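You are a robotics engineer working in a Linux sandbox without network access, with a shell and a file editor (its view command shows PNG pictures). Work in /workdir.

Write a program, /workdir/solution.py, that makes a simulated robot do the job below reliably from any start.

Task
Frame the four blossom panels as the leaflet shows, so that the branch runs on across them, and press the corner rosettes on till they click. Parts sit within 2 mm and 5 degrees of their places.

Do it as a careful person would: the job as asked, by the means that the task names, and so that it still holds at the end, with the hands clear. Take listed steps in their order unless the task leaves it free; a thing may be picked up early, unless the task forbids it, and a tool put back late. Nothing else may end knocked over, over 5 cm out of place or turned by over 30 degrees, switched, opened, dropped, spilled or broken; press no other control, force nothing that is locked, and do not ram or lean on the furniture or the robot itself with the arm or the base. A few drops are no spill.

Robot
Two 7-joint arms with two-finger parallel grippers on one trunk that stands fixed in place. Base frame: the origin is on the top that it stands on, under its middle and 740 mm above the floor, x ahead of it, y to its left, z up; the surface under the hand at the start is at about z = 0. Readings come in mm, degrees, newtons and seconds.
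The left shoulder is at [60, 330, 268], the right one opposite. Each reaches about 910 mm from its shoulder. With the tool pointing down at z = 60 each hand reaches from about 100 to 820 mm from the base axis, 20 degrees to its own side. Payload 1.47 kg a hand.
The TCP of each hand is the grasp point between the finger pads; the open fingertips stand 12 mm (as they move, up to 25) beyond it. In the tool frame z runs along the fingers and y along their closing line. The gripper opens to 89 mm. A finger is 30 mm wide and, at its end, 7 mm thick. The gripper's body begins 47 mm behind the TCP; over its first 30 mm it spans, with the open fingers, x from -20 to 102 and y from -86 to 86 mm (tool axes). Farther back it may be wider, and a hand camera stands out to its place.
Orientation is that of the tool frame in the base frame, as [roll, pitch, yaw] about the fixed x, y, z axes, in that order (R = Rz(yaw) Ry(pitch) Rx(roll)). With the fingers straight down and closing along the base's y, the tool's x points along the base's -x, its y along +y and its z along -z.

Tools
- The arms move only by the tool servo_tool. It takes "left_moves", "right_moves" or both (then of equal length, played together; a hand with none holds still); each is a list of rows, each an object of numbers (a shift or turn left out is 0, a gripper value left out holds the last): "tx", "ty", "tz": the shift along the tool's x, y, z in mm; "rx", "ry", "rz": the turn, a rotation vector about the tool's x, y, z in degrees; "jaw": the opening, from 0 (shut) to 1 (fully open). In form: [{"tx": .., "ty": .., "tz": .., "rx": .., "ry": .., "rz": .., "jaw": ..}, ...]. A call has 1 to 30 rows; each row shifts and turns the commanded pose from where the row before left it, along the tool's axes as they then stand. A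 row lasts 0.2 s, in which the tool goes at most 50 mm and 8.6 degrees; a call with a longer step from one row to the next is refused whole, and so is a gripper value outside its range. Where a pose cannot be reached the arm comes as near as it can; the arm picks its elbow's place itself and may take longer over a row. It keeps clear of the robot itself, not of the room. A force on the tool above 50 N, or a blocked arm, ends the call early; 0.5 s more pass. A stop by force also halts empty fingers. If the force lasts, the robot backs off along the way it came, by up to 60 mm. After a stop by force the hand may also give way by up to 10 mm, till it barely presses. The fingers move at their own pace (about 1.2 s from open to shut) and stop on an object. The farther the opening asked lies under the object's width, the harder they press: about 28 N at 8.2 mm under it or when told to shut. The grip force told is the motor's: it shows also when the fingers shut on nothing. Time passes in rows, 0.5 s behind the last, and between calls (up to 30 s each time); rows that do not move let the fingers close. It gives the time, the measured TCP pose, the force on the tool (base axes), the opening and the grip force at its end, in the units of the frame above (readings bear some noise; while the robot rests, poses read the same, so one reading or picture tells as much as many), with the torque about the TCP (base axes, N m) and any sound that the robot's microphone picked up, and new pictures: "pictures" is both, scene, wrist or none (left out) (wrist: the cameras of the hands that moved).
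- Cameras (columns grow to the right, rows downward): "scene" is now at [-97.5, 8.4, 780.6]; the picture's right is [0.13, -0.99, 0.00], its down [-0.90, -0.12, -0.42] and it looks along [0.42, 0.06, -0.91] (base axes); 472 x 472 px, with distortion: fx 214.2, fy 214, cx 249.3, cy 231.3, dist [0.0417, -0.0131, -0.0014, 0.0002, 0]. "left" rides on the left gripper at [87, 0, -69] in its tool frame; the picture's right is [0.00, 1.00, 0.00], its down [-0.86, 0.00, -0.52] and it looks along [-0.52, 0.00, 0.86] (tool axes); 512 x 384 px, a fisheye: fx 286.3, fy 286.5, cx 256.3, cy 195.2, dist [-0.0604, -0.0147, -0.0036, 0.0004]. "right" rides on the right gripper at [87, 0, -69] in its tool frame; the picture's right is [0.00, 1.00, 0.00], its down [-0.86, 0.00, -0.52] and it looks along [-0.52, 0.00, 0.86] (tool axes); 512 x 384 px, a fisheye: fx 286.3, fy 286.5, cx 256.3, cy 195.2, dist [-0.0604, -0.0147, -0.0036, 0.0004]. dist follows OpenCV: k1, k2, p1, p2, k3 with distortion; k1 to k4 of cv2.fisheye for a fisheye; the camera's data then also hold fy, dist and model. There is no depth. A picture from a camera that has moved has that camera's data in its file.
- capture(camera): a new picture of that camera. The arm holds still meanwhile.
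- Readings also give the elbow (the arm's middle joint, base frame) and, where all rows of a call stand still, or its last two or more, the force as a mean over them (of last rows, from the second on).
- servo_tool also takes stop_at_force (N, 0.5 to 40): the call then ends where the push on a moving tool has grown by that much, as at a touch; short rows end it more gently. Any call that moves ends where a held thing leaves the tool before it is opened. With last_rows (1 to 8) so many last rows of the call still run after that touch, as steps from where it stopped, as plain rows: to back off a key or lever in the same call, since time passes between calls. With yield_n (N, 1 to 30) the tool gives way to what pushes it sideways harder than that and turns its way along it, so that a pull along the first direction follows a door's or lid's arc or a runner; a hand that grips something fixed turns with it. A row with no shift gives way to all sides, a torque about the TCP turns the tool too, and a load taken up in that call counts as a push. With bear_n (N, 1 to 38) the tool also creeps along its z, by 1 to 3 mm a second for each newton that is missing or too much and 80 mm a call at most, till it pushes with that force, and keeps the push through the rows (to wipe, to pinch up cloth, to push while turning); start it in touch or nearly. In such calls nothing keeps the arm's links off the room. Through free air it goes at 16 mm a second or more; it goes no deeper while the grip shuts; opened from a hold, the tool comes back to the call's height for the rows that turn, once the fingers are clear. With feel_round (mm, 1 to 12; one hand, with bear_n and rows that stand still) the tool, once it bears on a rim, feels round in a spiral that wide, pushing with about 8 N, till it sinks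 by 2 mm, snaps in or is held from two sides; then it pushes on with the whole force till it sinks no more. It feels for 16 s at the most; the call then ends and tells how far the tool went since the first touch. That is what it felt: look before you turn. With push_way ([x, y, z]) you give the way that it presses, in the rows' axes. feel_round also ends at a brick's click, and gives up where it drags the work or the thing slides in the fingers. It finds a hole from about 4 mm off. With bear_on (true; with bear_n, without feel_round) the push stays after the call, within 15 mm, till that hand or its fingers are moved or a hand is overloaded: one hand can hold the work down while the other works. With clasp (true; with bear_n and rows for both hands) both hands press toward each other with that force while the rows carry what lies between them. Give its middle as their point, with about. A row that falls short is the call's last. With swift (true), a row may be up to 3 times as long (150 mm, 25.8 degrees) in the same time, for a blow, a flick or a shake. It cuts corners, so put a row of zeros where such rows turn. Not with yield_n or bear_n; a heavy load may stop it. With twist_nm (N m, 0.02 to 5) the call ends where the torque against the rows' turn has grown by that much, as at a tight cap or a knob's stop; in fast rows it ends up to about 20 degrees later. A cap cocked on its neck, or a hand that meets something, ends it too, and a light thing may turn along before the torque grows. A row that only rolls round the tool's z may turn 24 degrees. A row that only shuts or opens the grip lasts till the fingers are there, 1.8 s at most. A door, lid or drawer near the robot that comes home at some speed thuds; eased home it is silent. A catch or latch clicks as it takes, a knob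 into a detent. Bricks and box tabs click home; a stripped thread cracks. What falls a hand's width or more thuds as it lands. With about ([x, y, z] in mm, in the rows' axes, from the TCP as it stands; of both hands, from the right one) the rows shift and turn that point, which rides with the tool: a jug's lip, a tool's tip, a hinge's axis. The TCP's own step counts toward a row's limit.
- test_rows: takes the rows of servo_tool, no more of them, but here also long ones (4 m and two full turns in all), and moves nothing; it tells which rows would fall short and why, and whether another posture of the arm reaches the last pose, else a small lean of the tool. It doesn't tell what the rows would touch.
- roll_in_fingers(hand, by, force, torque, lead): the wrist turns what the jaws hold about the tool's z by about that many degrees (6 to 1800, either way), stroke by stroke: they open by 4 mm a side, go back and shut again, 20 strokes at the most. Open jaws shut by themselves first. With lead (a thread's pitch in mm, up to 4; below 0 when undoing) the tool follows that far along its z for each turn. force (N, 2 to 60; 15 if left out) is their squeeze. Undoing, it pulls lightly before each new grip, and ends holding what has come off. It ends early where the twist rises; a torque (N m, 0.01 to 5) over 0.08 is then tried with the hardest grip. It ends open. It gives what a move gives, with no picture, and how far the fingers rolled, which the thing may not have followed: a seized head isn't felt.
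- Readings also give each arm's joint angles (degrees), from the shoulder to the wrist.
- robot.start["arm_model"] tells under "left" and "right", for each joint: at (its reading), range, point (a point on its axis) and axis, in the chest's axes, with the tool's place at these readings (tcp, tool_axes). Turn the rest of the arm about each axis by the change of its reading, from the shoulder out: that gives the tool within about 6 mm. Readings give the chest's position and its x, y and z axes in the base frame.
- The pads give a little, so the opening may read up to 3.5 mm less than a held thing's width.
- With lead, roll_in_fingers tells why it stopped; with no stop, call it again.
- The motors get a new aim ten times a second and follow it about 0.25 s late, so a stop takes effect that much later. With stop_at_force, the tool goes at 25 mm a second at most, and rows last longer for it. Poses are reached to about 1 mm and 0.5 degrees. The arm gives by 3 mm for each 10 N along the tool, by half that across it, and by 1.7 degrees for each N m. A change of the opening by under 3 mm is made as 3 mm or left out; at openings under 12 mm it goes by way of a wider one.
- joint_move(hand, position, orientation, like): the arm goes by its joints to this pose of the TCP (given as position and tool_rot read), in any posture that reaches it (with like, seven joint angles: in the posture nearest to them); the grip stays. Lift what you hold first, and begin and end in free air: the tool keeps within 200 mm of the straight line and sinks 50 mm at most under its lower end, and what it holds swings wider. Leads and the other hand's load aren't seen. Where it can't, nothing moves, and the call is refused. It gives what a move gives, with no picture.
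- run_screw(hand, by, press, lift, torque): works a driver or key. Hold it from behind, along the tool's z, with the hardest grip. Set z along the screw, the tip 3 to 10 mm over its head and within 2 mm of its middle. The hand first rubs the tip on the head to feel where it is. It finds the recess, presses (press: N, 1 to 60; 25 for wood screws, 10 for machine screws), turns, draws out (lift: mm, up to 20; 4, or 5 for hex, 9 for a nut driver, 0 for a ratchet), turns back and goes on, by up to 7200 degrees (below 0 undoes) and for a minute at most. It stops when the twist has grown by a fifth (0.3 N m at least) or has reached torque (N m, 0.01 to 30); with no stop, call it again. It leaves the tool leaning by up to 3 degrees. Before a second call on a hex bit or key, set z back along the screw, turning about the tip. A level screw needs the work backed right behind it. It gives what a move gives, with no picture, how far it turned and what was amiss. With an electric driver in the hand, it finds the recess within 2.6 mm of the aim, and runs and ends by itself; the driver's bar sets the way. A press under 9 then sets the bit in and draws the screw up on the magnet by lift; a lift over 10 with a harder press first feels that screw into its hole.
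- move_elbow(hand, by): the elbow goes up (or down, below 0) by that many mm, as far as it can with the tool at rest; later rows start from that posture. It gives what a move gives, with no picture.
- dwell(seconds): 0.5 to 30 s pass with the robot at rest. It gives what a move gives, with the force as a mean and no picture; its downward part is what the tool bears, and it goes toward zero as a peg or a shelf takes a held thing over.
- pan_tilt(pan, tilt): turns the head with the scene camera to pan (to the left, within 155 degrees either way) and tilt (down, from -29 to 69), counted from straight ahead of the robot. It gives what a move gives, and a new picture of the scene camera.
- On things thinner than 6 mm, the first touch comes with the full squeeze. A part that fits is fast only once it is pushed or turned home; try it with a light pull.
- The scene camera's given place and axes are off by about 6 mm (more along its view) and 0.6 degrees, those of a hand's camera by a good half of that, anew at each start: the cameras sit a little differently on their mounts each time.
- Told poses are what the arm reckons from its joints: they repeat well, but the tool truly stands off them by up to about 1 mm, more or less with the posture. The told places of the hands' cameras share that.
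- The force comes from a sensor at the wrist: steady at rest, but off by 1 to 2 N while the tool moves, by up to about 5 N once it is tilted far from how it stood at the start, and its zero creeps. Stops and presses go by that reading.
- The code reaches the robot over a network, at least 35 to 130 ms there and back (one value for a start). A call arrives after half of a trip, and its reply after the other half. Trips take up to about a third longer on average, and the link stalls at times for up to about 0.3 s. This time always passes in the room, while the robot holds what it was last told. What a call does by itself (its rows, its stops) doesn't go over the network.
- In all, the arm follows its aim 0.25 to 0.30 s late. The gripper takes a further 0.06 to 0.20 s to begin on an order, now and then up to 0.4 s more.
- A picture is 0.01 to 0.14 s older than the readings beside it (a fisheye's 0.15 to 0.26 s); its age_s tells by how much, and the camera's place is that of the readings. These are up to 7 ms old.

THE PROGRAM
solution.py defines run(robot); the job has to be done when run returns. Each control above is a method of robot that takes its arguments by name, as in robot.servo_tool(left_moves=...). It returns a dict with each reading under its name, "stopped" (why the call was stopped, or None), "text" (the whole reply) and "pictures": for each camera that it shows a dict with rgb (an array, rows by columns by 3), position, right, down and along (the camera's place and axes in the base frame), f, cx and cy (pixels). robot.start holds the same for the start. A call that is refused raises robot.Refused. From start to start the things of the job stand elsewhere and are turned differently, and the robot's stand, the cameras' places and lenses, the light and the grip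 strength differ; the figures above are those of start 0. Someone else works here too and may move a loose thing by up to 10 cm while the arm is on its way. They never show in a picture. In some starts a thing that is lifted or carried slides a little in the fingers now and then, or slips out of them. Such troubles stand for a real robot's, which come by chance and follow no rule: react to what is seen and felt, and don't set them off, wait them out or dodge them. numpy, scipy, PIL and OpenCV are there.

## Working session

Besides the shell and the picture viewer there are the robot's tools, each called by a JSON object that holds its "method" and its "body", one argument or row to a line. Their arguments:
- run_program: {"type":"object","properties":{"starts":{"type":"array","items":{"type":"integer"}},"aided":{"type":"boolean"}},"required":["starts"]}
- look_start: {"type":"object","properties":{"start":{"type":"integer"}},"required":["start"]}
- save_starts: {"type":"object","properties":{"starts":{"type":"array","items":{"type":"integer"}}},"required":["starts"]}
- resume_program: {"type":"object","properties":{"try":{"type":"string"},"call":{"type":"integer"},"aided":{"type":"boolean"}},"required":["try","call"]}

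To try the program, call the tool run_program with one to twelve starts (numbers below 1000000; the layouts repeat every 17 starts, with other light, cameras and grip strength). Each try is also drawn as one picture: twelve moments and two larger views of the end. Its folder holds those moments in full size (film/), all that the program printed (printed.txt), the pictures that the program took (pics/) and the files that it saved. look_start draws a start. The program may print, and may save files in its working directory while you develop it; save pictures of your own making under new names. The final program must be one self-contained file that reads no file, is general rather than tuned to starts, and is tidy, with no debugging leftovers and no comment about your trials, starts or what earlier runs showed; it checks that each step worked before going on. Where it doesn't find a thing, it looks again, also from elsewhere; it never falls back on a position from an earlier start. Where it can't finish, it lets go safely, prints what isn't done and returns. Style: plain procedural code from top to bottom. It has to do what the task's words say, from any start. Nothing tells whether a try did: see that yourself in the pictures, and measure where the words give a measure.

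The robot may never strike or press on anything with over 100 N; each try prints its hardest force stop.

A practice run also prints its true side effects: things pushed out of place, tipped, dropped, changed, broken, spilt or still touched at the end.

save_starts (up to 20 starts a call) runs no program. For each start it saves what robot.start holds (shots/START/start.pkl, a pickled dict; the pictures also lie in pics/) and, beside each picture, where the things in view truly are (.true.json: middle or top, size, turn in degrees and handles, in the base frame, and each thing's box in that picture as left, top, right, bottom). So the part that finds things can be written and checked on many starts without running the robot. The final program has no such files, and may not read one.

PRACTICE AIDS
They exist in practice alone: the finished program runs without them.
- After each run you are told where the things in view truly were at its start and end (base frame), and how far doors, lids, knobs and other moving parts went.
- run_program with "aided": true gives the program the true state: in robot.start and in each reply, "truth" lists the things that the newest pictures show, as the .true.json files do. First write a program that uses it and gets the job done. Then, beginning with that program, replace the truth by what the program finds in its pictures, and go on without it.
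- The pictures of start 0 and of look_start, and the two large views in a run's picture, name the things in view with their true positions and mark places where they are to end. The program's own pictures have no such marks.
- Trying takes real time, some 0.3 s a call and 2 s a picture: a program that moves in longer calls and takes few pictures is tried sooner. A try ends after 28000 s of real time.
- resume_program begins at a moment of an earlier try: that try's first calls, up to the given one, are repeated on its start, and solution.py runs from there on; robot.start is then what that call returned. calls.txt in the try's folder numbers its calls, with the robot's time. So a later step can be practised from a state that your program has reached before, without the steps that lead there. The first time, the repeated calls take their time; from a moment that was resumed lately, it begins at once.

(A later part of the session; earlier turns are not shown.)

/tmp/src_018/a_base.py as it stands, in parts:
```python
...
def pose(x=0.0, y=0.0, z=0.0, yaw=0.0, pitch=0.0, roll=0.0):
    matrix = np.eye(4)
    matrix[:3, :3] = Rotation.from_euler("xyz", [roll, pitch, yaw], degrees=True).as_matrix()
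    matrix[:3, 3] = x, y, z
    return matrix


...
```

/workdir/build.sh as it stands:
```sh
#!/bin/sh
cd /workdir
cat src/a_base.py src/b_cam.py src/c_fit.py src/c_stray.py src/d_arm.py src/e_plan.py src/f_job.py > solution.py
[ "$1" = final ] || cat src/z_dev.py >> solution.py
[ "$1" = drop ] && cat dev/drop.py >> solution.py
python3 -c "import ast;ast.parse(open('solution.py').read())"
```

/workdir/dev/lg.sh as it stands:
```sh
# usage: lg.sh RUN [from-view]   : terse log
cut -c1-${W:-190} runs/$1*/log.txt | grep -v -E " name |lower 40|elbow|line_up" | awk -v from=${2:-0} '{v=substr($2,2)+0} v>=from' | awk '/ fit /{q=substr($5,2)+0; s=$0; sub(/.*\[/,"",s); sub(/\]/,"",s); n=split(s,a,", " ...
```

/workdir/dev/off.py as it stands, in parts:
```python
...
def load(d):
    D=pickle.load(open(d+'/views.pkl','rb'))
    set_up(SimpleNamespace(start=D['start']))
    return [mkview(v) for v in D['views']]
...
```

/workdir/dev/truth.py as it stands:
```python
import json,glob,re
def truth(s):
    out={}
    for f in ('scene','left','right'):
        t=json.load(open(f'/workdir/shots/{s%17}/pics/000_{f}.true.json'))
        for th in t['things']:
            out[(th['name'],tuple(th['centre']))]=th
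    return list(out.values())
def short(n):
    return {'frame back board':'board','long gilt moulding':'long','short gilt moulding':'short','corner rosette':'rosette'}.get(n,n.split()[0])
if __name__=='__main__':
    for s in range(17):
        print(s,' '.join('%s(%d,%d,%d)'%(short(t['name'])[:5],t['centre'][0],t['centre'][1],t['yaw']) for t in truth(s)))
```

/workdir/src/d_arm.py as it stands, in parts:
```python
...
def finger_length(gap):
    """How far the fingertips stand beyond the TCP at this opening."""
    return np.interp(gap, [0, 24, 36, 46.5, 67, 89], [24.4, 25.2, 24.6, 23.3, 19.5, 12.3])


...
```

{"method": "run_program", "body": {
  "starts": [113,116,118,121,123,124,125,126],
  "aided": true
}}

```text
start 113: the program ran to its end; ended at 1249 s after 847 calls; force stops 0; side effects: none; picture: runs/021_start113/film.png
truly, at the start (base frame, mm): frame back board middle [330.0, -33.0, 20.0], turned -93.0 degrees; white blossom panel middle [472.0, -386.0, 9.0], turned -98.0 degrees; pink blossom panel middle [100.0, -189.0, 9.0], turned 105.0 degrees; red blossom panel middle [381.0, -273.0, 9.0], turned -83.0 degrees; blue blossom panel middle [195.0, -329.0, 9.0], turned -66.0 degrees; long gilt moulding middle [340.0, 150.0, 10.0], turned 0.0 degrees; short gilt moulding middle [343.0, 260.0, 10.0], turned 0.0 degrees; long gilt moulding middle [341.0, 205.0, 10.0], turned 5.0 degrees; short gilt moulding middle [139.0, 351.0, 10.0], turned 87.0 degrees; corner rosette middle [393.0, -490.0, 8.0], turned 53.0 degrees; corner rosette middle [306.0, -396.0, 8.0], turned 119.0 degrees; corner rosette middle [625.0, -423.0, 8.0], turned -172.0 degrees; corner rosette middle [530.0, -289.0, 8.0], turned -41.0 degrees;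 leaflet middle [610.0, -34.0, 133.0], turned -88.0 degrees
truly, at the end (base frame, mm): frame back board middle [331.0, -35.0, 20.0], turned -92.0 degrees; white blossom panel middle [333.0, 58.0, 18.0], turned -92.0 degrees; pink blossom panel middle [331.0, -4.0, 18.0], turned -92.0 degrees; red blossom panel middle [330.0, -65.0, 18.0], turned -92.0 degrees; blue blossom panel middle [324.0, -127.0, 18.0], turned -92.0 degrees; long gilt moulding middle [242.0, -31.0, 22.0], turned 88.0 degrees; short gilt moulding middle [343.0, 260.0, 10.0], turned 0.0 degrees; long gilt moulding middle [419.0, -38.0, 22.0], turned 88.0 degrees; short gilt moulding middle [122.0, 387.0, 10.0], turned 141.0 degrees; corner rosette middle [393.0, -490.0, 8.0], turned 53.0 degrees; corner rosette middle [306.0, -396.0, 8.0], turned 119.0 degrees; corner rosette middle [625.0, -423.0, 8.0], turned -172.0 degrees; corner rosette middle [530.0, -289.0, 8.0], turned -41.0 degrees
Trouble: the panel does not sit in the fingers as it should
Trouble: the panel does not sit in the fingers as it should
Trouble: the panel does not sit in the fingers as it should
Trouble: the panel does not sit in the fingers as it should
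Trouble: the short does not sit in the fingers as it should
Trouble: no way to lay the short down
Trouble: stopped in row 5 (left hand): the held thing left the tool; the commanded pose is now the measured one
Not done: 2 of 2 short parts are not in place.
Not done: 4 of 4 rosette parts are not in place.
 1249 v146 END cpu 114 {'panel': 4, 'long': 2, 'short': 0, 'rosette': 0}

start 116: the program ran to its end; ended at 1180 s after 865 calls; force stops 0; side effects: none; picture: runs/021_start116/film.png
truly, at the start (base frame, mm): frame back board middle [357.0, 242.0, 20.0], turned 116.0 degrees; white blossom panel middle [211.0, -124.0, 9.0], turned -158.0 degrees; pink blossom panel middle [245.0, 39.0, 9.0], turned -139.0 degrees; red blossom panel middle [377.0, -127.0, 9.0], turned 31.0 degrees; blue blossom panel middle [76.0, 140.0, 9.0], turned -23.0 degrees; long gilt moulding middle [578.0, 284.0, 10.0], turned -50.0 degrees; short gilt moulding middle [761.0, 499.0, 10.0], turned -73.0 degrees; long gilt moulding middle [558.0, 400.0, 10.0], turned 142.0 degrees; short gilt moulding middle [700.0, 376.0, 10.0], turned -57.0 degrees; corner rosette middle [302.0, -291.0, 8.0], turned 56.0 degrees; corner rosette middle [45.0, -125.0, 8.0], turned 105.0 degrees; corner rosette middle [76.0, -53.0, 8.0], turned -77.0 degrees; corner rosette middle [137.0, -2.0, 8.0], turned 173.0 degrees; leaflet middle [650.0, -13.0, 133.0], turned -135.0 degrees
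truly, at the end (base frame, mm): frame back board middle [355.0, 242.0, 20.0], turned 116.0 degrees; white blossom panel middle [315.0, 326.0, 18.0], turned -64.0 degrees; pink blossom panel middle [342.0, 270.0, 18.0], turned -65.0 degrees; red blossom panel middle [370.0, 214.0, 18.0], turned -64.0 degrees; blue blossom panel middle [393.0, 157.0, 18.0], turned -64.0 degrees; long gilt moulding middle [435.0, 280.0, 22.0], turned 116.0 degrees; short gilt moulding middle [296.0, 363.0, 22.0], turned 26.0 degrees; long gilt moulding middle [276.0, 203.0, 22.0], turned 116.0 degrees; short gilt moulding middle [413.0, 121.0, 22.0], turned 26.0 degrees; corner rosette middle [334.0, 83.0, 40.0], turned 72.0 degrees; corner rosette middle [493.0, 160.0, 40.0], turned 162.0 degrees; corner rosette middle [218.0, 324.0, 40.0], turned -148.0 degrees; corner rosette middle [376.0, 401.0, 40.0], turned -63.0 degrees
Trouble: stopped in row 4 (right hand): the held thing left the tool; the commanded pose is now the measured one
Trouble: stopped in row 4 (left hand): the held thing left the tool; the commanded pose is now the measured one
Trouble: the rosette will not go in
 1180 v158 END cpu 94 {'panel': 4, 'long': 2, 'short': 2, 'rosette': 4}

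start 118: the program ran to its end; ended at 779 s after 568 calls; force stops 0; side effects: none; picture: runs/021_start118/film.png
truly, at the start (base frame, mm): frame back board middle [276.0, 19.0, 20.0], turned -12.0 degrees; white blossom panel middle [482.0, -297.0, 9.0], turned 94.0 degrees; pink blossom panel middle [210.0, -188.0, 9.0], turned -89.0 degrees; red blossom panel middle [616.0, -153.0, 9.0], turned 79.0 degrees; blue blossom panel middle [248.0, -408.0, 9.0], turned -166.0 degrees; long gilt moulding middle [397.0, 197.0, 10.0], turned 174.0 degrees; short gilt moulding middle [423.0, 337.0, 10.0], turned 3.0 degrees; long gilt moulding middle [399.0, 262.0, 10.0], turned 2.0 degrees; short gilt moulding middle [379.0, 442.0, 10.0], turned -148.0 degrees; corner rosette middle [405.0, -507.0, 8.0], turned -136.0 degrees; corner rosette middle [370.0, -277.0, 8.0], turned 0.0 degrees; corner rosette middle [380.0, -422.0, 8.0], turned -114.0 degrees; corner rosette middle [555.0, -413.0, 8.0], turned 9.0 degrees; leaflet middle [664.0, 113.0, 133.0], turned -91.0 degrees
truly, at the end (base frame, mm): frame back board middle [276.0, 20.0, 20.0], turned -12.0 degrees; white blossom panel middle [185.0, 39.0, 18.0], turned -12.0 degrees; pink blossom panel middle [246.0, 27.0, 18.0], turned -12.0 degrees; red blossom panel middle [307.0, 15.0, 18.0], turned -12.0 degrees; blue blossom panel middle [367.0, -1.0, 18.0], turned -12.0 degrees; long gilt moulding middle [259.0, -66.0, 22.0], turned 168.0 degrees; short gilt moulding middle [407.0, -7.0, 22.0], turned -102.0 degrees; long gilt moulding middle [295.0, 107.0, 22.0], turned -12.0 degrees; short gilt moulding middle [145.0, 47.0, 22.0], turned 78.0 degrees; corner rosette middle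 [163.0, 134.0, 40.0], turned -56.0 degrees; corner rosette middle [389.0, -93.0, 40.0], turned 32.0 degrees; corner rosette middle [425.0, 79.0, 40.0], turned -56.0 degrees; corner rosette middle [127.0, -38.0, 40.0], turned 32.0 degrees
  779 v98 END cpu 38 {'panel': 4, 'long': 2, 'short': 2, 'rosette': 4}

start 121: the program ran to its end; ended at 1128 s after 888 calls; force stops 0; side effects: none; picture: runs/021_start121/film.png
truly, at the start (base frame, mm): frame back board middle [341.0, 110.0, 20.0], turned 26.0 degrees; white blossom panel middle [394.0, -420.0, 9.0], turned -143.0 degrees; pink blossom panel middle [253.0, -101.0, 9.0], turned -87.0 degrees; red blossom panel middle [559.0, -193.0, 9.0], turned 75.0 degrees; blue blossom panel middle [349.0, -191.0, 9.0], turned -100.0 degrees; long gilt moulding middle [338.0, 309.0, 10.0], turned 2.0 degrees; short gilt moulding middle [380.0, 416.0, 10.0], turned 0.0 degrees; long gilt moulding middle [409.0, 369.0, 10.0], turned -1.0 degrees; short gilt moulding middle [409.0, 509.0, 10.0], turned -179.0 degrees; corner rosette middle [224.0, -221.0, 8.0], turned 158.0 degrees; corner rosette middle [360.0, -281.0, 8.0], turned -87.0 degrees; corner rosette middle [139.0, -256.0, 8.0], turned 124.0 degrees; corner rosette middle [526.0, -298.0, 8.0], turned 87.0 degrees; leaflet middle [659.0, 88.0, 133.0], turned -92.0 degrees
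truly, at the end (base frame, mm): frame back board middle [341.0, 109.0, 20.0], turned 26.0 degrees; white blossom panel middle [424.0, 150.0, 18.0], turned -154.0 degrees; pink blossom panel middle [368.0, 123.0, 18.0], turned -154.0 degrees; red blossom panel middle [313.0, 96.0, 18.0], turned -154.0 degrees; blue blossom panel middle [256.0, 71.0, 18.0], turned -154.0 degrees; long gilt moulding middle [380.0, 30.0, 22.0], turned 26.0 degrees; short gilt moulding middle [461.0, 168.0, 22.0], turned -64.0 degrees; long gilt moulding middle [302.0, 189.0, 22.0], turned 26.0 degrees; short gilt moulding middle [221.0, 50.0, 22.0], turned 116.0 degrees; corner rosette middle [259.0, -29.0, 40.0], turned -155.0 degrees; corner rosette middle [182.0, 130.0, 40.0], turned -18.0 degrees; corner rosette middle [423.0, 247.0, 40.0], turned -154.0 degrees; corner rosette middle [500.0, 89.0, 40.0], turned 116.0 degrees
Trouble: no rosette found that a hand can take
Trouble: no rosette found that a hand can take
Trouble: no rosette found that a hand can take
 1128 v147 END cpu 111 {'panel': 4, 'long': 2, 'short': 2, 'rosette': 4}

start 123: the program ran to its end; ended at 950 s after 714 calls; force stops 0; side effects: none; picture: runs/021_start123/film.png
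truly, at the start (base frame, mm): frame back board middle [284.0, -49.0, 20.0], turned -1.0 degrees; white blossom panel middle [650.0, -335.0, 9.0], turned -147.0 degrees; pink blossom panel middle [169.0, -242.0, 9.0], turned -176.0 degrees; red blossom panel middle [286.0, -576.0, 9.0], turned -104.0 degrees; blue blossom panel middle [92.0, -539.0, 9.0], turned 147.0 degrees; long gilt moulding middle [401.0, 115.0, 10.0], turned 1.0 degrees; short gilt moulding middle [404.0, 258.0, 10.0], turned 4.0 degrees; long gilt moulding middle [379.0, 164.0, 10.0], turned -2.0 degrees; short gilt moulding middle [348.0, 380.0, 10.0], turned -3.0 degrees; corner rosette middle [348.0, -206.0, 8.0], turned -88.0 degrees; corner rosette middle [337.0, -466.0, 8.0], turned -90.0 degrees; corner rosette middle [135.0, -412.0, 8.0], turned 130.0 degrees; corner rosette middle [351.0, -291.0, 8.0], turned 53.0 degrees; leaflet middle [667.0, -20.0, 133.0], turned -92.0 degrees
truly, at the end (base frame, mm): frame back board middle [288.0, -59.0, 20.0], turned 0.0 degrees; white blossom panel middle [380.0, -59.0, 18.0], turned 180.0 degrees; pink blossom panel middle [318.0, -59.0, 18.0], turned 180.0 degrees; red blossom panel middle [257.0, -59.0, 18.0], turned 180.0 degrees; blue blossom panel middle [195.0, -56.0, 18.0], turned 180.0 degrees; long gilt moulding middle [288.0, 29.0, 22.0], turned 0.0 degrees; short gilt moulding middle [422.0, -60.0, 22.0], turned -90.0 degrees; long gilt moulding middle [288.0, -147.0, 22.0], turned 0.0 degrees; short gilt moulding middle [153.0, -58.0, 22.0], turned -90.0 degrees; corner rosette middle [422.0, 28.0, 40.0], turned -45.0 degrees; corner rosette middle [153.0, -146.0, 40.0], turned 0.0 degrees; corner rosette middle [421.0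, -148.0, 40.0], turned -180.0 degrees; corner rosette middle [154.0, 30.0, 40.0], turned 135.0 degrees
Trouble: the fingers met something above the panel
  950 v124 END cpu 56 {'panel': 4, 'long': 2, 'short': 2, 'rosette': 4}

start 124: the program ran to its end; ended at 771 s after 548 calls; force stops 0; side effects: none; picture: runs/021_start124/film.png
truly, at the start (base frame, mm): frame back board middle [365.0, 200.0, 20.0], turned -175.0 degrees; white blossom panel middle [615.0, -208.0, 9.0], turned 96.0 degrees; pink blossom panel middle [285.0, -39.0, 9.0], turned -160.0 degrees; red blossom panel middle [534.0, -98.0, 9.0], turned 94.0 degrees; blue blossom panel middle [487.0, -381.0, 9.0], turned 95.0 degrees; long gilt moulding middle [406.0, 528.0, 10.0], turned -6.0 degrees; short gilt moulding middle [366.0, 425.0, 10.0], turned -2.0 degrees; long gilt moulding middle [356.0, 360.0, 10.0], turned -2.0 degrees; short gilt moulding middle [397.0, 469.0, 10.0], turned 0.0 degrees; corner rosette middle [203.0, -300.0, 8.0], turned 91.0 degrees; corner rosette middle [340.0, -227.0, 8.0], turned 11.0 degrees; corner rosette middle [207.0, -119.0, 8.0], turned 35.0 degrees; corner rosette middle [229.0, -186.0, 8.0], turned 45.0 degrees; leaflet middle [666.0, 169.0, 133.0], turned -90.0 degrees
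truly, at the end (base frame, mm): frame back board middle [365.0, 200.0, 20.0], turned -175.0 degrees; white blossom panel middle [458.0, 208.0, 18.0], turned -175.0 degrees; pink blossom panel middle [396.0, 203.0, 18.0], turned -175.0 degrees; red blossom panel middle [335.0, 196.0, 18.0], turned -175.0 degrees; blue blossom panel middle [272.0, 194.0, 18.0], turned -174.0 degrees; long gilt moulding middle [357.0, 288.0, 22.0], turned 5.0 degrees; short gilt moulding middle [498.0, 212.0, 22.0], turned -85.0 degrees; long gilt moulding middle [374.0, 112.0, 22.0], turned 5.0 degrees; short gilt moulding middle [232.0, 187.0, 22.0], turned -85.0 degrees; corner rosette middle [507.0, 124.0, 40.0], turned -40.0 degrees; corner rosette middle [240.0, 100.0, 40.0], turned 6.0 degrees; corner rosette middle [490.0, 300.0, 40.0], turned 94.0 degrees; corner rosette middle [224.0, 275.0, 40.0], turned -82.0 degrees
  771 v91 END cpu 43 {'panel': 4, 'long': 2, 'short': 2, 'rosette': 4}

start 125: the program ran to its end; ended at 910 s after 709 calls; force stops 0; side effects: none; picture: runs/021_start125/film.png
truly, at the start (base frame, mm): frame back board middle [396.0, 244.0, 20.0], turned -2.0 degrees; white blossom panel middle [401.0, -122.0, 9.0], turned -32.0 degrees; pink blossom panel middle [562.0, -208.0, 9.0], turned -169.0 degrees; red blossom panel middle [364.0, 62.0, 9.0], turned -128.0 degrees; blue blossom panel middle [149.0, -43.0, 9.0], turned -92.0 degrees; long gilt moulding middle [255.0, 402.0, 10.0], turned 0.0 degrees; short gilt moulding middle [388.0, 517.0, 10.0], turned 0.0 degrees; long gilt moulding middle [267.0, 455.0, 10.0], turned -4.0 degrees; short gilt moulding middle [304.0, 576.0, 10.0], turned -175.0 degrees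; corner rosette middle [179.0, 115.0, 8.0], turned 110.0 degrees; corner rosette middle [281.0, -276.0, 8.0], turned 16.0 degrees; corner rosette middle [218.0, -280.0, 8.0], turned -7.0 degrees; corner rosette middle [187.0, -200.0, 8.0], turned 3.0 degrees; leaflet middle [669.0, 219.0, 133.0], turned -91.0 degrees
truly, at the end (base frame, mm): frame back board middle [394.0, 241.0, 20.0], turned -2.0 degrees; white blossom panel middle [302.0, 245.0, 18.0], turned -2.0 degrees; pink blossom panel middle [363.0, 242.0, 18.0], turned -2.0 degrees; red blossom panel middle [425.0, 241.0, 18.0], turned -2.0 degrees; blue blossom panel middle [487.0, 235.0, 18.0], turned -2.0 degrees; long gilt moulding middle [397.0, 330.0, 22.0], turned -2.0 degrees; short gilt moulding middle [528.0, 237.0, 22.0], turned -92.0 degrees; long gilt moulding middle [392.0, 153.0, 22.0], turned -2.0 degrees; short gilt moulding middle [260.0, 246.0, 22.0], turned 88.0 degrees; corner rosette middle [258.0, 157.0, 40.0], turned 87.0 degrees; corner rosette middle [263.0, 333.0, 40.0], turned 0.0 degrees; corner rosette middle [526.0, 149.0, 40.0], turned 178.0 degrees; corner rosette middle [531.0, 325.0, 40.0], turned -136.0 degrees
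Trouble: stopped in row 6 (left hand): the held thing left the tool; the commanded pose is now the measured one
  910 v110 END cpu 67 {'panel': 4, 'long': 2, 'short': 2, 'rosette': 4}

start 126: the program ran to its end; ended at 716 s after 542 calls; force stops 0; side effects: none; picture: runs/021_start126/film.png
truly, at the start (base frame, mm): frame back board middle [236.0, -114.0, 20.0], turned 153.0 degrees; white blossom panel middle [668.0, -325.0, 9.0], turned 80.0 degrees; pink blossom panel middle [253.0, -321.0, 9.0], turned -80.0 degrees; red blossom panel middle [458.0, -376.0, 9.0], turned 76.0 degrees; blue blossom panel middle [190.0, -489.0, 9.0], turned 166.0 degrees; long gilt moulding middle [389.0, 90.0, 10.0], turned -8.0 degrees; short gilt moulding middle [357.0, 235.0, 10.0], turned -2.0 degrees; long gilt moulding middle [388.0, 160.0, 10.0], turned 4.0 degrees; short gilt moulding middle [274.0, 385.0, 10.0], turned -134.0 degrees; corner rosette middle [446.0, -286.0, 8.0], turned 33.0 degrees; corner rosette middle [294.0, -480.0, 8.0], turned 82.0 degrees; corner rosette middle [271.0, -403.0, 8.0], turned -9.0 degrees; corner rosette middle [263.0, -543.0, 8.0], turned -142.0 degrees; leaflet middle [659.0, 16.0, 133.0], turned -90.0 degrees
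truly, at the end (base frame, mm): frame back board middle [236.0, -115.0, 20.0], turned 153.0 degrees; white blossom panel middle [154.0, -72.0, 18.0], turned -27.0 degrees; pink blossom panel middle [210.0, -100.0, 18.0], turned -27.0 degrees; red blossom panel middle [265.0, -128.0, 18.0], turned -27.0 degrees; blue blossom panel middle [318.0, -159.0, 18.0], turned -27.0 degrees; long gilt moulding middle [277.0, -36.0, 22.0], turned -27.0 degrees; short gilt moulding middle [356.0, -175.0, 22.0], turned -117.0 degrees; long gilt moulding middle [197.0, -193.0, 22.0], turned -27.0 degrees; short gilt moulding middle [117.0, -54.0, 22.0], turned 63.0 degrees; corner rosette middle [157.0, 25.0, 40.0], turned 110.0 degrees; corner rosette middle [77.0, -132.0, 40.0], turned 153.0 degrees; corner rosette middle [316.0, -254.0, 40.0], turned 19.0 degrees; corner rosette middle [396.0, -97.0, 40.0], turned -72.0 degrees
  716 v96 END cpu 38 {'panel': 4, 'long': 2, 'short': 2, 'rosette': 4}
```

```bash
cd /workdir; sh dev/lg.sh 021_start113 | grep -v -E "TEST|no travel" | cut -c1-220 | tail -120
```

```text
  123 v15 PLAN red [381.0, -272.0] ('direct', 0.7, 'right', 'gap', 61, 'shift', 18.0, 'pick', [308.0, 10.0, 30.0, -3.0, 0.0], 'put', [367.0, 47.0, 39.0, -49.0, -0.0])
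  142 v16   grip right
  157 v19   lower 8.5 True [310.8, -60.9, 39.4] F [-0.1, -0.3, 1.7] 
  158 v20   off_seat red [0.5, 1.6] [0.5, 0.4, 1.3, 0.1, -0.2, -0.1]
  161 v21   off_seat red [0.6, 2.4] [0.1, -0.4, 1.7, 0.0, -0.6, -0.2]
  161 v21 DONE red
  171 v21 PLAN pink [100.0, -189.0] ('relay', 3.5, 'left', 'gap', 61, 'shift', 40.0, 'pick', [514.0, -81.0, 33.0, -83.0, -15.0], 'put', [359.0, -71.0, 33.0, -19.0, -15.0])
  193 v22   grip left
  204 v23   lower 27.0 True [176.9, -5.4, 33.7] F [0.8, -0.8, 0.9] 
  206 v23 PLAN pink [177.0, -50.0] ('direct', 0.0, 'left', 'gap', 61, 'shift', 18.0, 'pick', [380.0, -72.0, 30.0, -18.0, 0.0], 'put', [415.0, -52.0, 39.0, 50.0, -0.0])
  224 v24   grip left
  236 v27   lower 8.5 True [313.9, -0.8, 39.6] F [0.3, 0.2, 0.5] 
  237 v28   off_seat pink [0.5, 1.1] [0.4, 0.0, 0.9, 0.0, -0.2, 0.1]
  240 v29   off_seat pink [0.2, 1.4] [0.1, 0.0, 1.0, 0.1, -0.3, 0.0]
  240 v29 DONE pink
  240 v29 PLAN blue [198.0, -326.0] ('direct', 5.0, 'left', 'gap', 61, 'shift', 19.0, 'pick', [667.0, -77.0, 33.0, 100.0, 12.0], 'put', [537.0, -58.0, 41.0, 56.0, 12.0])
  257 v30   grip left
  260 v31    fit blue q0.00 [0.0, 0.0, 0.0, 0.0, -0.0, 0.0]
  260 v31    fit blue q0.15 [0.6, 0.0, 2.6, -0.2, -14.4, -0.1]
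  260 v31    fit blue q0.00 [-0.0, 0.0, 0.0, -0.0, 0.0, -0.0]
  260 v31 TROUBLE the panel does not sit in the fingers as it should
  267 v31   lower 55.0 False [216.0, -319.2, 35.1] F [1.4, 0.7, 3.1] 
  305 v34 LOCATE blue True [0.3, 0.86] [199.9, -327.0, 1.8] [0.9, -0.2, 24.1] 3
  362 v44 parts [('long', 340.0, 151.0, 2.0, 0), ('long', 341.0, 206.0, 2.0, 5), ('white', 472.0, -385.0, 0.0, -8), ('blue', 197.0, -327.0, 0.0, 24), ('short', 136.0, 351.0, 0.0, 88), ('shor
  362 v44 PLAN blue [197.0, -327.0] ('relay', 4.0, 'left', 'gap', 61, 'shift', 8.0, 'pick', [673.0, -79.0, 34.0, 102.0, 24.0], 'put', [389.0, -73.0, 34.0, -17.0, 24.0])
  408 v44 PLAN blue [197.0, -327.0] ('relay', 4.9, 'right', 'gap', 61, 'shift', 6.0, 'pick', [143.0, 2.0, 34.0, 21.0, 24.0], 'put', [385.0, -40.0, 34.0, -20.0, 24.0])
  425 v45   grip right
  428 v46    fit blue q0.00 [0.0, 0.0, -0.0, 0.0, -0.0, 0.0]
  428 v46    fit blue q0.00 [-0.7, -0.0, 0.6, -0.0, 0.9, 0.0]
  428 v46    fit blue q0.00 [-2.6, -0.2, 2.7, -0.0, 2.9, 0.0]
  428 v46 TROUBLE the panel does not sit in the fingers as it should
  434 v46   lower 55.0 False [202.1, -325.0, 34.6] F [1.2, 0.2, 3.3] 
  464 v49 LOCATE blue True [0.37, 0.91] [197.5, -326.9, 2.4] [0.1, 0.2, 24.4] 3
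  522 v59 parts [('long', 340.0, 151.0, 1.0, 0), ('long', 341.0, 206.0, 1.0, 5), ('white', 472.0, -385.0, 0.0, -8), ('blue', 196.0, -326.0, -0.0, 23), ('short', 137.0, 349.0, 1.0, 87), ('sho
  533 v59 PLAN blue [196.0, -326.0] ('relay', 5.4, 'left', 'gap', 61, 'shift', 19.0, 'pick', [667.0, -77.0, 32.0, 100.0, 12.0], 'put', [415.0, -74.0, 32.0, -16.0, 12.0])
  558 v60   grip left
  560 v61    fit blue q0.00 [0.0, 0.0, -0.0, 0.0, 0.0, 0.0]
  560 v61    fit blue q0.15 [0.9, 0.1, 2.6, -0.2, -14.6, -0.1]
  560 v61    fit blue q0.00 [-0.0, 0.0, 0.0, -0.0, -0.0, -0.0]
  560 v61 TROUBLE the panel does not sit in the fingers as it should
  567 v61   lower 55.0 False [214.2, -318.9, 35.4] F [1.7, 0.4, 3.1] 
  613 v64 LOCATE blue True [0.33, 0.84] [199.1, -325.6, 1.6] [0.5, -0.3, 24.0] 3
  672 v74 parts [('long', 340.0, 151.0, 1.0, 0), ('long', 341.0, 206.0, 1.0, 5), ('white', 472.0, -385.0, 1.0, -8), ('blue', 199.0, -325.0, 1.0, 23), ('short', 137.0, 353.0, 0.0, 87), ('shor
  672 v74 PLAN blue [199.0, -325.0] ('relay', 5.0, 'left', 'gap', 61, 'shift', 8.0, 'pick', [671.0, -79.0, 35.0, 102.0, 24.0], 'put', [486.0, -86.0, 34.0, 86.0, 24.0])
  710 v75   grip left
  712 v76    fit blue q0.00 [0.0, 0.0, -0.0, 0.0, -0.0, 0.0]
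  712 v76    fit blue q0.00 [-0.0, 0.0, -0.0, -0.0, -0.0, -0.0]
  712 v76    fit blue q0.00 [-0.0, 0.0, -0.0, -0.0, -0.0, -0.0]
  712 v76 TROUBLE the panel does not sit in the fingers as it should
  719 v76   lower 55.0 False [190.9, -330.3, 36.6] F [1.8, -0.1, 2.7] 
  757 v79 LOCATE blue True [0.3, 0.87] [200.8, -325.9, 2.0] [0.2, -1.2, 23.8] 3
  817 v89 parts [('long', 340.0, 151.0, 1.0, 0), ('long', 341.0, 206.0, 1.0, 5), ('white', 472.0, -385.0, 0.0, -8), ('blue', 198.0, -326.0, 1.0, 24), ('short', 137.0, 352.0, 0.0, 88), ('shor
  817 v89 PLAN blue [198.0, -326.0] ('relay', 4.2, 'left', 'gap', 61, 'shift', 50.0, 'pick', [661.0, -74.0, 31.0, 98.0, -0.0], 'put', [494.0, -79.0, 30.0, 79.0, 0.0])
  836 v89 PLAN blue [198.0, -326.0] ('relay', 5.5, 'right', 'gap', 61, 'shift', 55.0, 'pick', [190.0, 8.0, 33.0, 16.0, 12.0], 'put', [432.0, -43.0, 32.0, -17.0, 12.0])
  853 v90   grip right
  855 v91    fit blue q0.00 [1.7, -0.0, 0.8, -0.0, -2.1, -0.0]
  855 v91    fit blue q0.81 [5.1, 0.3, -15.3, -0.0, -16.1, -0.2]
  865 v91   lower 27.0 True [381.6, -628.6, 35.3] F [0.0, -0.1, 1.5] 
  868 v91 PLAN blue [351.0, -575.0] ('direct', 0.1, 'right', 'gap', 61, 'shift', 18.0, 'pick', [363.0, -39.0, 30.0, -21.0, 0.0], 'put', [323.0, 40.0, 39.0, -42.0, -0.0])
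  883 v92   grip right
  896 v95   lower 8.5 True [308.4, -123.4, 38.9] F [0.4, -0.6, 0.7] 
  896 v96   off_seat blue [1.0, 1.2] [0.9, 0.0, 1.2, 0.0, -0.0, -0.1]
  902 v97   lower 8.5 True [308.0, -125.5, 41.9] F [0.6, -1.0, 1.0] 
  902 v98   off_seat blue [2.3, 4.4] [0.8, -2.1, 3.8, -0.3, -0.4, 0.2]
  909 v99   lower 8.5 True [308.1, -122.9, 38.9] F [0.3, -1.3, 1.3] 
  910 v100   off_seat blue [0.8, 1.5] [0.3, 0.6, 0.9, -0.3, -0.4, 0.1]
  913 v101   off_seat blue [0.3, 1.9] [-0.1, 0.3, 1.2, -0.0, -0.5, -0.0]
  913 v101 DONE blue
  915 v101 PLAN white [472.0, -385.0] ('direct', 0.0, 'right', 'gap', 61, 'shift', 18.0, 'pick', [398.0, -8.0, 30.0, -0.0, -0.0], 'put', [468.0, 57.0, 39.0, -59.0, -0.0])
  934 v102   grip right
  951 v105   lower 8.5 True [316.1, 62.3, 40.2] F [0.5, -0.6, 1.2] 
  952 v106   off_seat white [0.7, 2.2] [0.0, 0.4, 1.8, 0.1, -0.3, 0.2]
  960 v107   lower 8.5 True [316.6, 59.2, 42.7] F [0.0, -0.8, 0.9] 
  960 v108   off_seat white [3.2, 5.3] [0.6, -3.2, 4.9, -0.1, -0.3, -0.0]
  968 v109   lower 8.5 True [316.2, 62.6, 40.3] F [0.5, -1.2, 1.8] 
  968 v110   off_seat white [0.9, 2.6] [-0.2, 0.8, 2.2, 0.2, -0.2, 0.1]
  972 v111   off_seat white [0.4, 2.7] [0.3, 0.3, 2.0, -0.2, -0.5, 0.0]
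  972 v111 DONE white
  973 v111 PLAN long [340.0, 151.0] ('direct', 0.1, 'right', 'gap', 39, 'shift', 50.0, 'pick', [583.0, 56.0, 37.0, -56.0, 0.0], 'put', [396.0, 62.0, 48.0, 25.0, 0.0])
  987 v112   grip right
 1000 v115   lower 18.5 True [246.5, 21.5, 73.0] F [0.0, -1.4, 1.6] 
 1001 v116   off_seat long [1.5, 29.3] [0.7, -0.8, 24.2, -0.1, -2.0, -0.3]
 1008 v117   lower 18.5 True [247.9, 21.6, 76.2] F [-0.4, -0.5, 0.5] 
 1009 v118   off_seat long [3.0, 32.5] [0.5, -1.8, 31.0, 0.1, 0.6, -0.5]
 1015 v119   lower 18.5 False [244.9, 21.6, 60.6] F [-2.4, 1.3, 5.1] 
 1018 v119   rock False [243.6, 22.0, 55.1] F [0.6, 3.9, 1.9]
 1019 v120    fit long q0.97 [-1.0, 0.1, 2.5, -0.1, 3.4, 0.0]
 1019 v120    fit board q0.95 [0.2, -2.4, 0.7, 0.0, 0.1, 0.0]
 1019 v120   off_seat long [1.4, 20.9] [0.1, -0.8, 11.8, -0.1, 3.6, 0.2]
 1028 v121   lower 18.5 False [243.9, 18.6, 60.9] F [-1.1, -0.5, 3.4] 
 1031 v121   rock False [242.9, 18.6, 55.0] F [1.2, -1.2, 0.0]
 1032 v122   off_seat long [1.1, 14.8] [1.0, -0.1, 10.5, 0.1, 1.7, -0.0]
 1035 v123   off_seat long [1.0, 3.4] [1.0, -0.6, 0.8, 0.0, -1.0, 0.1]
 1035 v123 DONE long
 1035 v123 PLAN long [341.0, 206.0] ('direct', 0.4, 'right', 'gap', 39, 'shift', 50.0, 'pick', [634.0, 59.0, 38.0, -53.0, 0.0], 'put', [497.0, 44.0, 49.0, 45.0, -0.0])
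 1051 v124   grip right
 1068 v127   lower 18.5 False [420.0, 13.2, 60.5] F [0.2, -0.6, 0.1] 
 1071 v127   rock False [420.7, 13.4, 53.6] F [-1.8, 0.1, -0.6]
 1072 v128   off_seat long [0.9, 6.6] [0.9, -0.8, 5.6, 0.2, 0.4, -0.0]
 1076 v129   off_seat long [0.7, 2.3] [0.6, -0.1, 0.9, 0.0, -0.6, 0.1]
 1076 v129 DONE long
 1088 v129 PLAN short [137.0, 352.0] ('relay', 9.7, 'left', 'gap', 39, 'shift', 72.0, 'pick', [123.0, 50.0, 40.0, -142.0, -42.0], 'put', [379.0, 29.0, 40.0, -59.0, -42.0])
 1098 v130    fit short q1.00 [-1.0, -2.2, 0.5, -0.0, -0.0, -0.3]
 1106 v130   grip left
 1108 v131    fit short q0.00 [1.9, -0.1, -1.2, -0.0, -0.7, 0.0]
 1108 v131    fit short q0.30 [4.1, -1.6, 20.0, -0.1, 17.5, 1.5]
 1108 v131    fit short q0.19 [12.1, -8.1, -22.4, 0.1, -23.8, 3.5]
 1108 v131 TROUBLE the short does not sit in the fingers as it should
 1115 v131   lower 55.0 True [142.6, 423.1, 42.5] F [1.6, -1.5, 2.1] 
 1144 v134 LOCATE short True [0.65, 0.97] [143.8, 351.5, 1.0] [0.2, 0.4, 90.4] 3
 1208 v144 parts [('short', 141.0, 350.0, 0.0, -90), ('short', 343.0, 260.0, 2.0, 0), ('rosette', 393.0, -490.0, 0.0, -91), ('rosette', 626.0, -423.0, -0.0, -89), ('rosette', 531.0, -288.0, 
 1220 v144 PLAN short [141.0, 350.0] ('relay', 10.6, 'left', 'gap', 39, 'shift', 72.0, 'pick', [123.0, 48.0, 40.0, -139.0, -42.0], 'put', [394.0, 2.0, 40.0, 58.0, -42.0])
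 1239 v145   grip left
 1241 v146    fit short q0.29 [-0.1, 1.6, 12.5, 0.1, -7.2, 0.6]
 1241 v146    fit short q0.00 [5.0, 1.3, 16.1, 0.1, -11.8, 0.7]
 1241 v146    fit short q0.88 [-11.5, 5.9, -21.7, 0.1, 23.9, 3.8]
 1241 v146 TROUBLE no way to lay the short down
 1243 v146   !! left stopped in row 5 (left hand): the held thing left the tool; the commanded pose is now the measured one None [142.4, 423.3, 169.2] 5
 1243 v146 TROUBLE stopped in row 5 (left hand): the held thing left the tool; the commanded pose is now the measured one
 1249 v146 END cpu 114 {'panel': 4, 'long': 2, 'short': 0, 'rosette': 0}
```

```bash
cd /workdir && cat dev/w.py | head -40; python3 dev/w.py 021_start113:30 021_start113:31 021_start113:46 021_start113:76 021_start113:91 021_start113:131
```

```text
# usage: w.py run:view ... : overlays of the state before each view
from off import *
ims=[]; raw='-r' in sys.argv; cur=None
for a in [a for a in sys.argv[1:] if a[0]!='-']:
    r,i=a.split(':')
    if r!=cur: V=load(glob.glob('runs/%s*'%r)[0]); cur=r
    v=V[int(i)]; restore(v)
    im=overlay(v,[] if raw or now.board is None else [now.board]+now.parts,sc=1.5).copy(); cv2.putText(im,a,(5,20),0,.7,(255,255,0),2); ims.append(im)
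sheet(ims,cols=min(2,len(ims)))
```

View /workdir/dev/a.png

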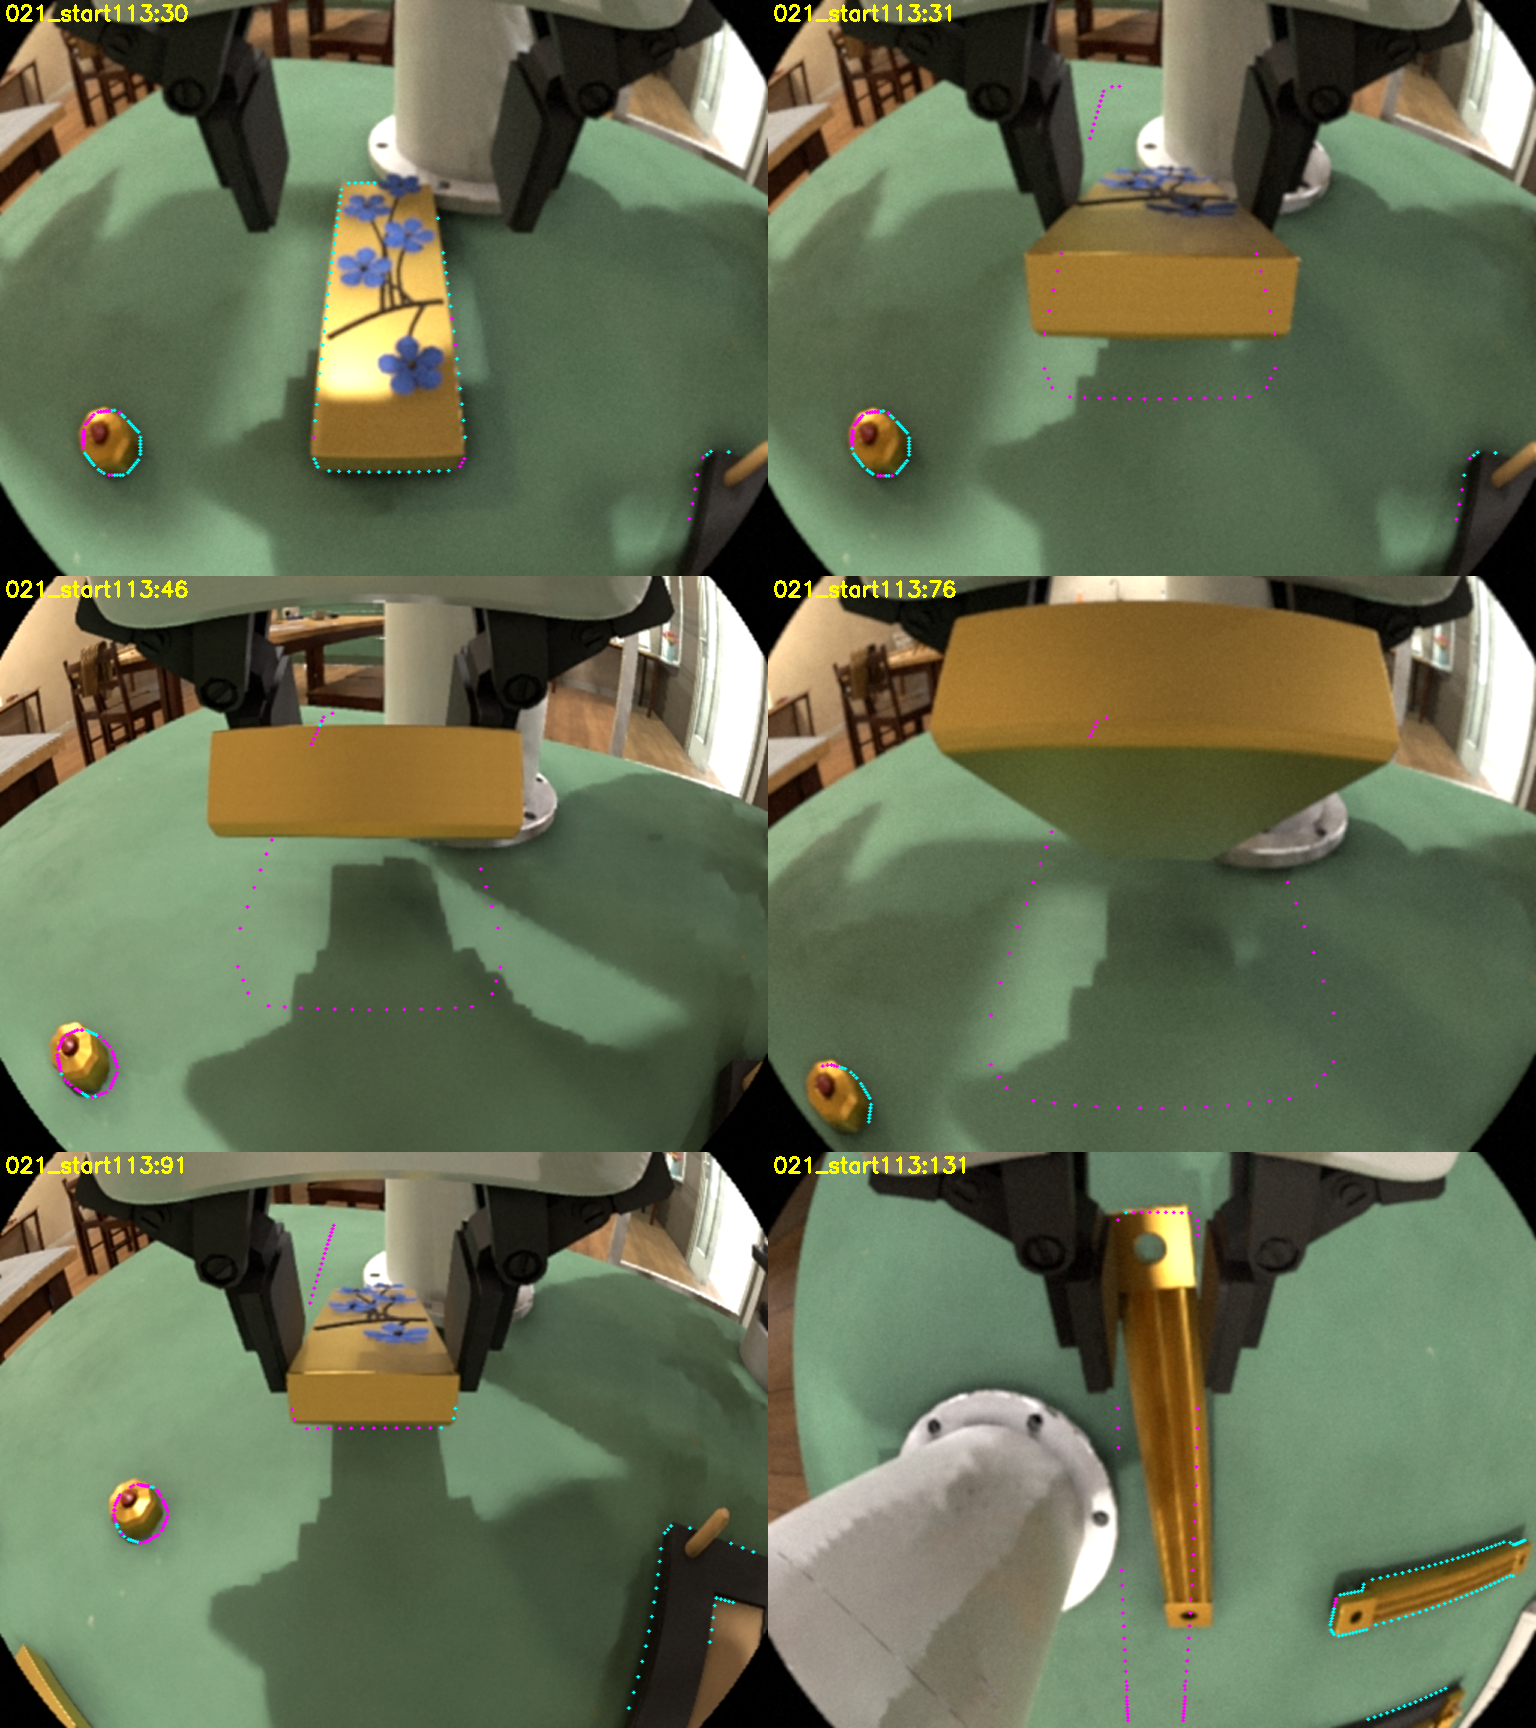

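```bash
cd /workdir && cat dev/off.py; ls runs/021_start113; sed -n 1,5p runs/021_start113/calls.txt | cut -c1-200; awk '$0 ~ /^ *[0-9]+/' runs/021_start113/calls.txt | grep -n -E " (70[5-9]|71[0-9])\.[0-9]" | cut -c1-220 | head -20
```

```text
import sys,pickle,time,glob; sys.path.insert(0,'/workdir'); sys.path.insert(0,'/workdir/dev')
import solution as S
from solution import *
from truth import truth, short
np.set_printoptions(suppress=True,linewidth=200,precision=2)
class View(SimpleNamespace):
    def __getattr__(s,n):
        if n!='tint': raise AttributeError(n)
        s.tint=tint_of(smoothed(s.lens)); return s.tint
def mkview(v):
    v=View(**v)
    if now.arms[v.hand].table_tint is None: now.arms[v.hand].table_tint=table_tint(v.tint)
    return v
def load(d):
    D=pickle.load(open(d+'/views.pkl','rb'))
    set_up(SimpleNamespace(start=D['start']))
    return [mkview(v) for v in D['views']]
def true_pose(t):
    n=short(t['name']); yaw=t['yaw']; c=np.array(t['centre'],float)
    if n in BLOSSOMS:
        yaw+=90; d={'blue':2.5,'red':-.5}.get(n,0); c[:2]+=d*np.array([np.cos(np.radians(yaw)),np.sin(np.radians(yaw))])
    return n,c,yaw+22.5*(n=='rosette')
def errs(s,things):
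    out=[]
    for p in things:
        c=[true_pose(t) for t in truth(s)]; c=[t for t in c if t[0]==p.name]
        n,c,yaw=min(c,key=lambda t:norm(t[1][:2]-p.pose[:2,3]))
        per={'rosette':45,'panel':360}.get(p.kind,180)
        out.append('%s %.1f/%.0f q%.2f'%(n[:4],norm(c[:2]-p.pose[:2,3]),(yaw_of(p.pose)-yaw+per/2)%per-per/2,getattr(p,'quality',0))+(' m%.2f,%.2f'%tuple(sorted(p.matches.values())[:-3:-1]) if hasattr(p,'matches') else ''))
    return ' | '.join(out)
def overlay(view,items,reach=2,sc=2,fingers=False):
    im=cv2.resize(np.clip(view.lens['rgb']*1.3,0,255).astype(np.uint8),None,fx=sc,fy=sc,interpolation=cv2.INTER_CUBIC)
    if fingers:
        x,y=np.meshgrid(np.arange(-1.5,1.5,.01),np.arange(-1,1,.01)); C=camera_of(view); r=np.dstack([x,y,0*x+1]).reshape(-1,3)@C[:3,:3].T
        hit=ray_lengths(finger_solids(view),C[:3,3],r).min(1)<1e9
        for u in project(view.lens,C,C[:3,3]+r[hit])[0]: cv2.circle(im,tuple(((u+.5)*sc-.5).round().astype(int)),0,(0,160,255),-1)
    for it in items:
        m=edge_marks(view,it,reach); u0=m.pixels-m.shift[:,None]*m.normal
        for u,f,s in zip(u0,m.found,m.shift):
            cv2.circle(im,tuple((((u+.5)*sc-.5)*8).round().astype(int)),10,(0,255,255) if f and abs(s)<1.3 else (255,0,255),-1,cv2.LINE_AA,3)
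    return im[::-1,::-1]
def sheet(ims,cols=2,out='/workdir/dev/a.png'):
    ims=list(ims)
    while len(ims)%cols: ims.append(ims[0]*0)
    cv2.imwrite(out,np.vstack([np.hstack(ims[i:i+cols]) for i in range(0,len(ims),cols)])[...,::-1])
def restore(v):
    import copy
    s=v.state; now.tall=s['tall']; now.parts=[copy.copy(p) for p in s['parts']]
    now.board=thing('board',s['board']) if s['board'] is not None else None
    for h in HANDS:
        a=now.arms[h]; a.mount=s['mounts'][h]; g,i=s['grips'][h]; a.grip=g; a.load=None if i is None else now.parts[i]
        if a.load is not None and h==v.hand: a.load.pose=v.tool@g
calls.txt
film
film.png
log.txt
pics
printed.txt
solution.py
views.pkl
1 0.1 s test_rows
2 1.1 s servo_tool
3 4.5 s servo_tool
4 5.3 s servo_tool
5 5.4 s test_rows
455:455 708.2 s servo_tool
456:456 710.2 s servo_tool
457:457 711.6 s servo_tool
458:458 712.4 s servo_tool
459:459 719.2 s servo_tool
```

```bash
cd /workdir && ./build.sh final && PYTHONPATH=dev python3 - <<'E'
from off import *
V=load('runs/021_start113')
for i in (16,17,22,23,30,31,45,46,60,61,75,76,90,91,130,131,145,146):
    v=V[i]; r=v.read if hasattr(v,'read') else v['read']; h=v.hand
    g=v.state['grips'][h][0]
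    print(i,h,r[h+'_position'],r[h+'_tool_rot'],'F',r[h+'_ft_force'],'T',r[h+'_wrist_torque'],'gap',r[h+'_finger_gap'],r[h+'_grasp_force'], 'tips', None if g is None else np.round((inv(g)@pose(z=finger_length(v.gap)))[:3,3],1))
E
```

```text
Traceback (most recent call last):
  File "<stdin>", line 1, in <module>
  File "/workdir/dev/off.py", line 2, in <module>
    import solution as S
  File "/workdir/solution.py", line 10, in <module>
    import cv2
ModuleNotFoundError: No module named 'cv2'
```

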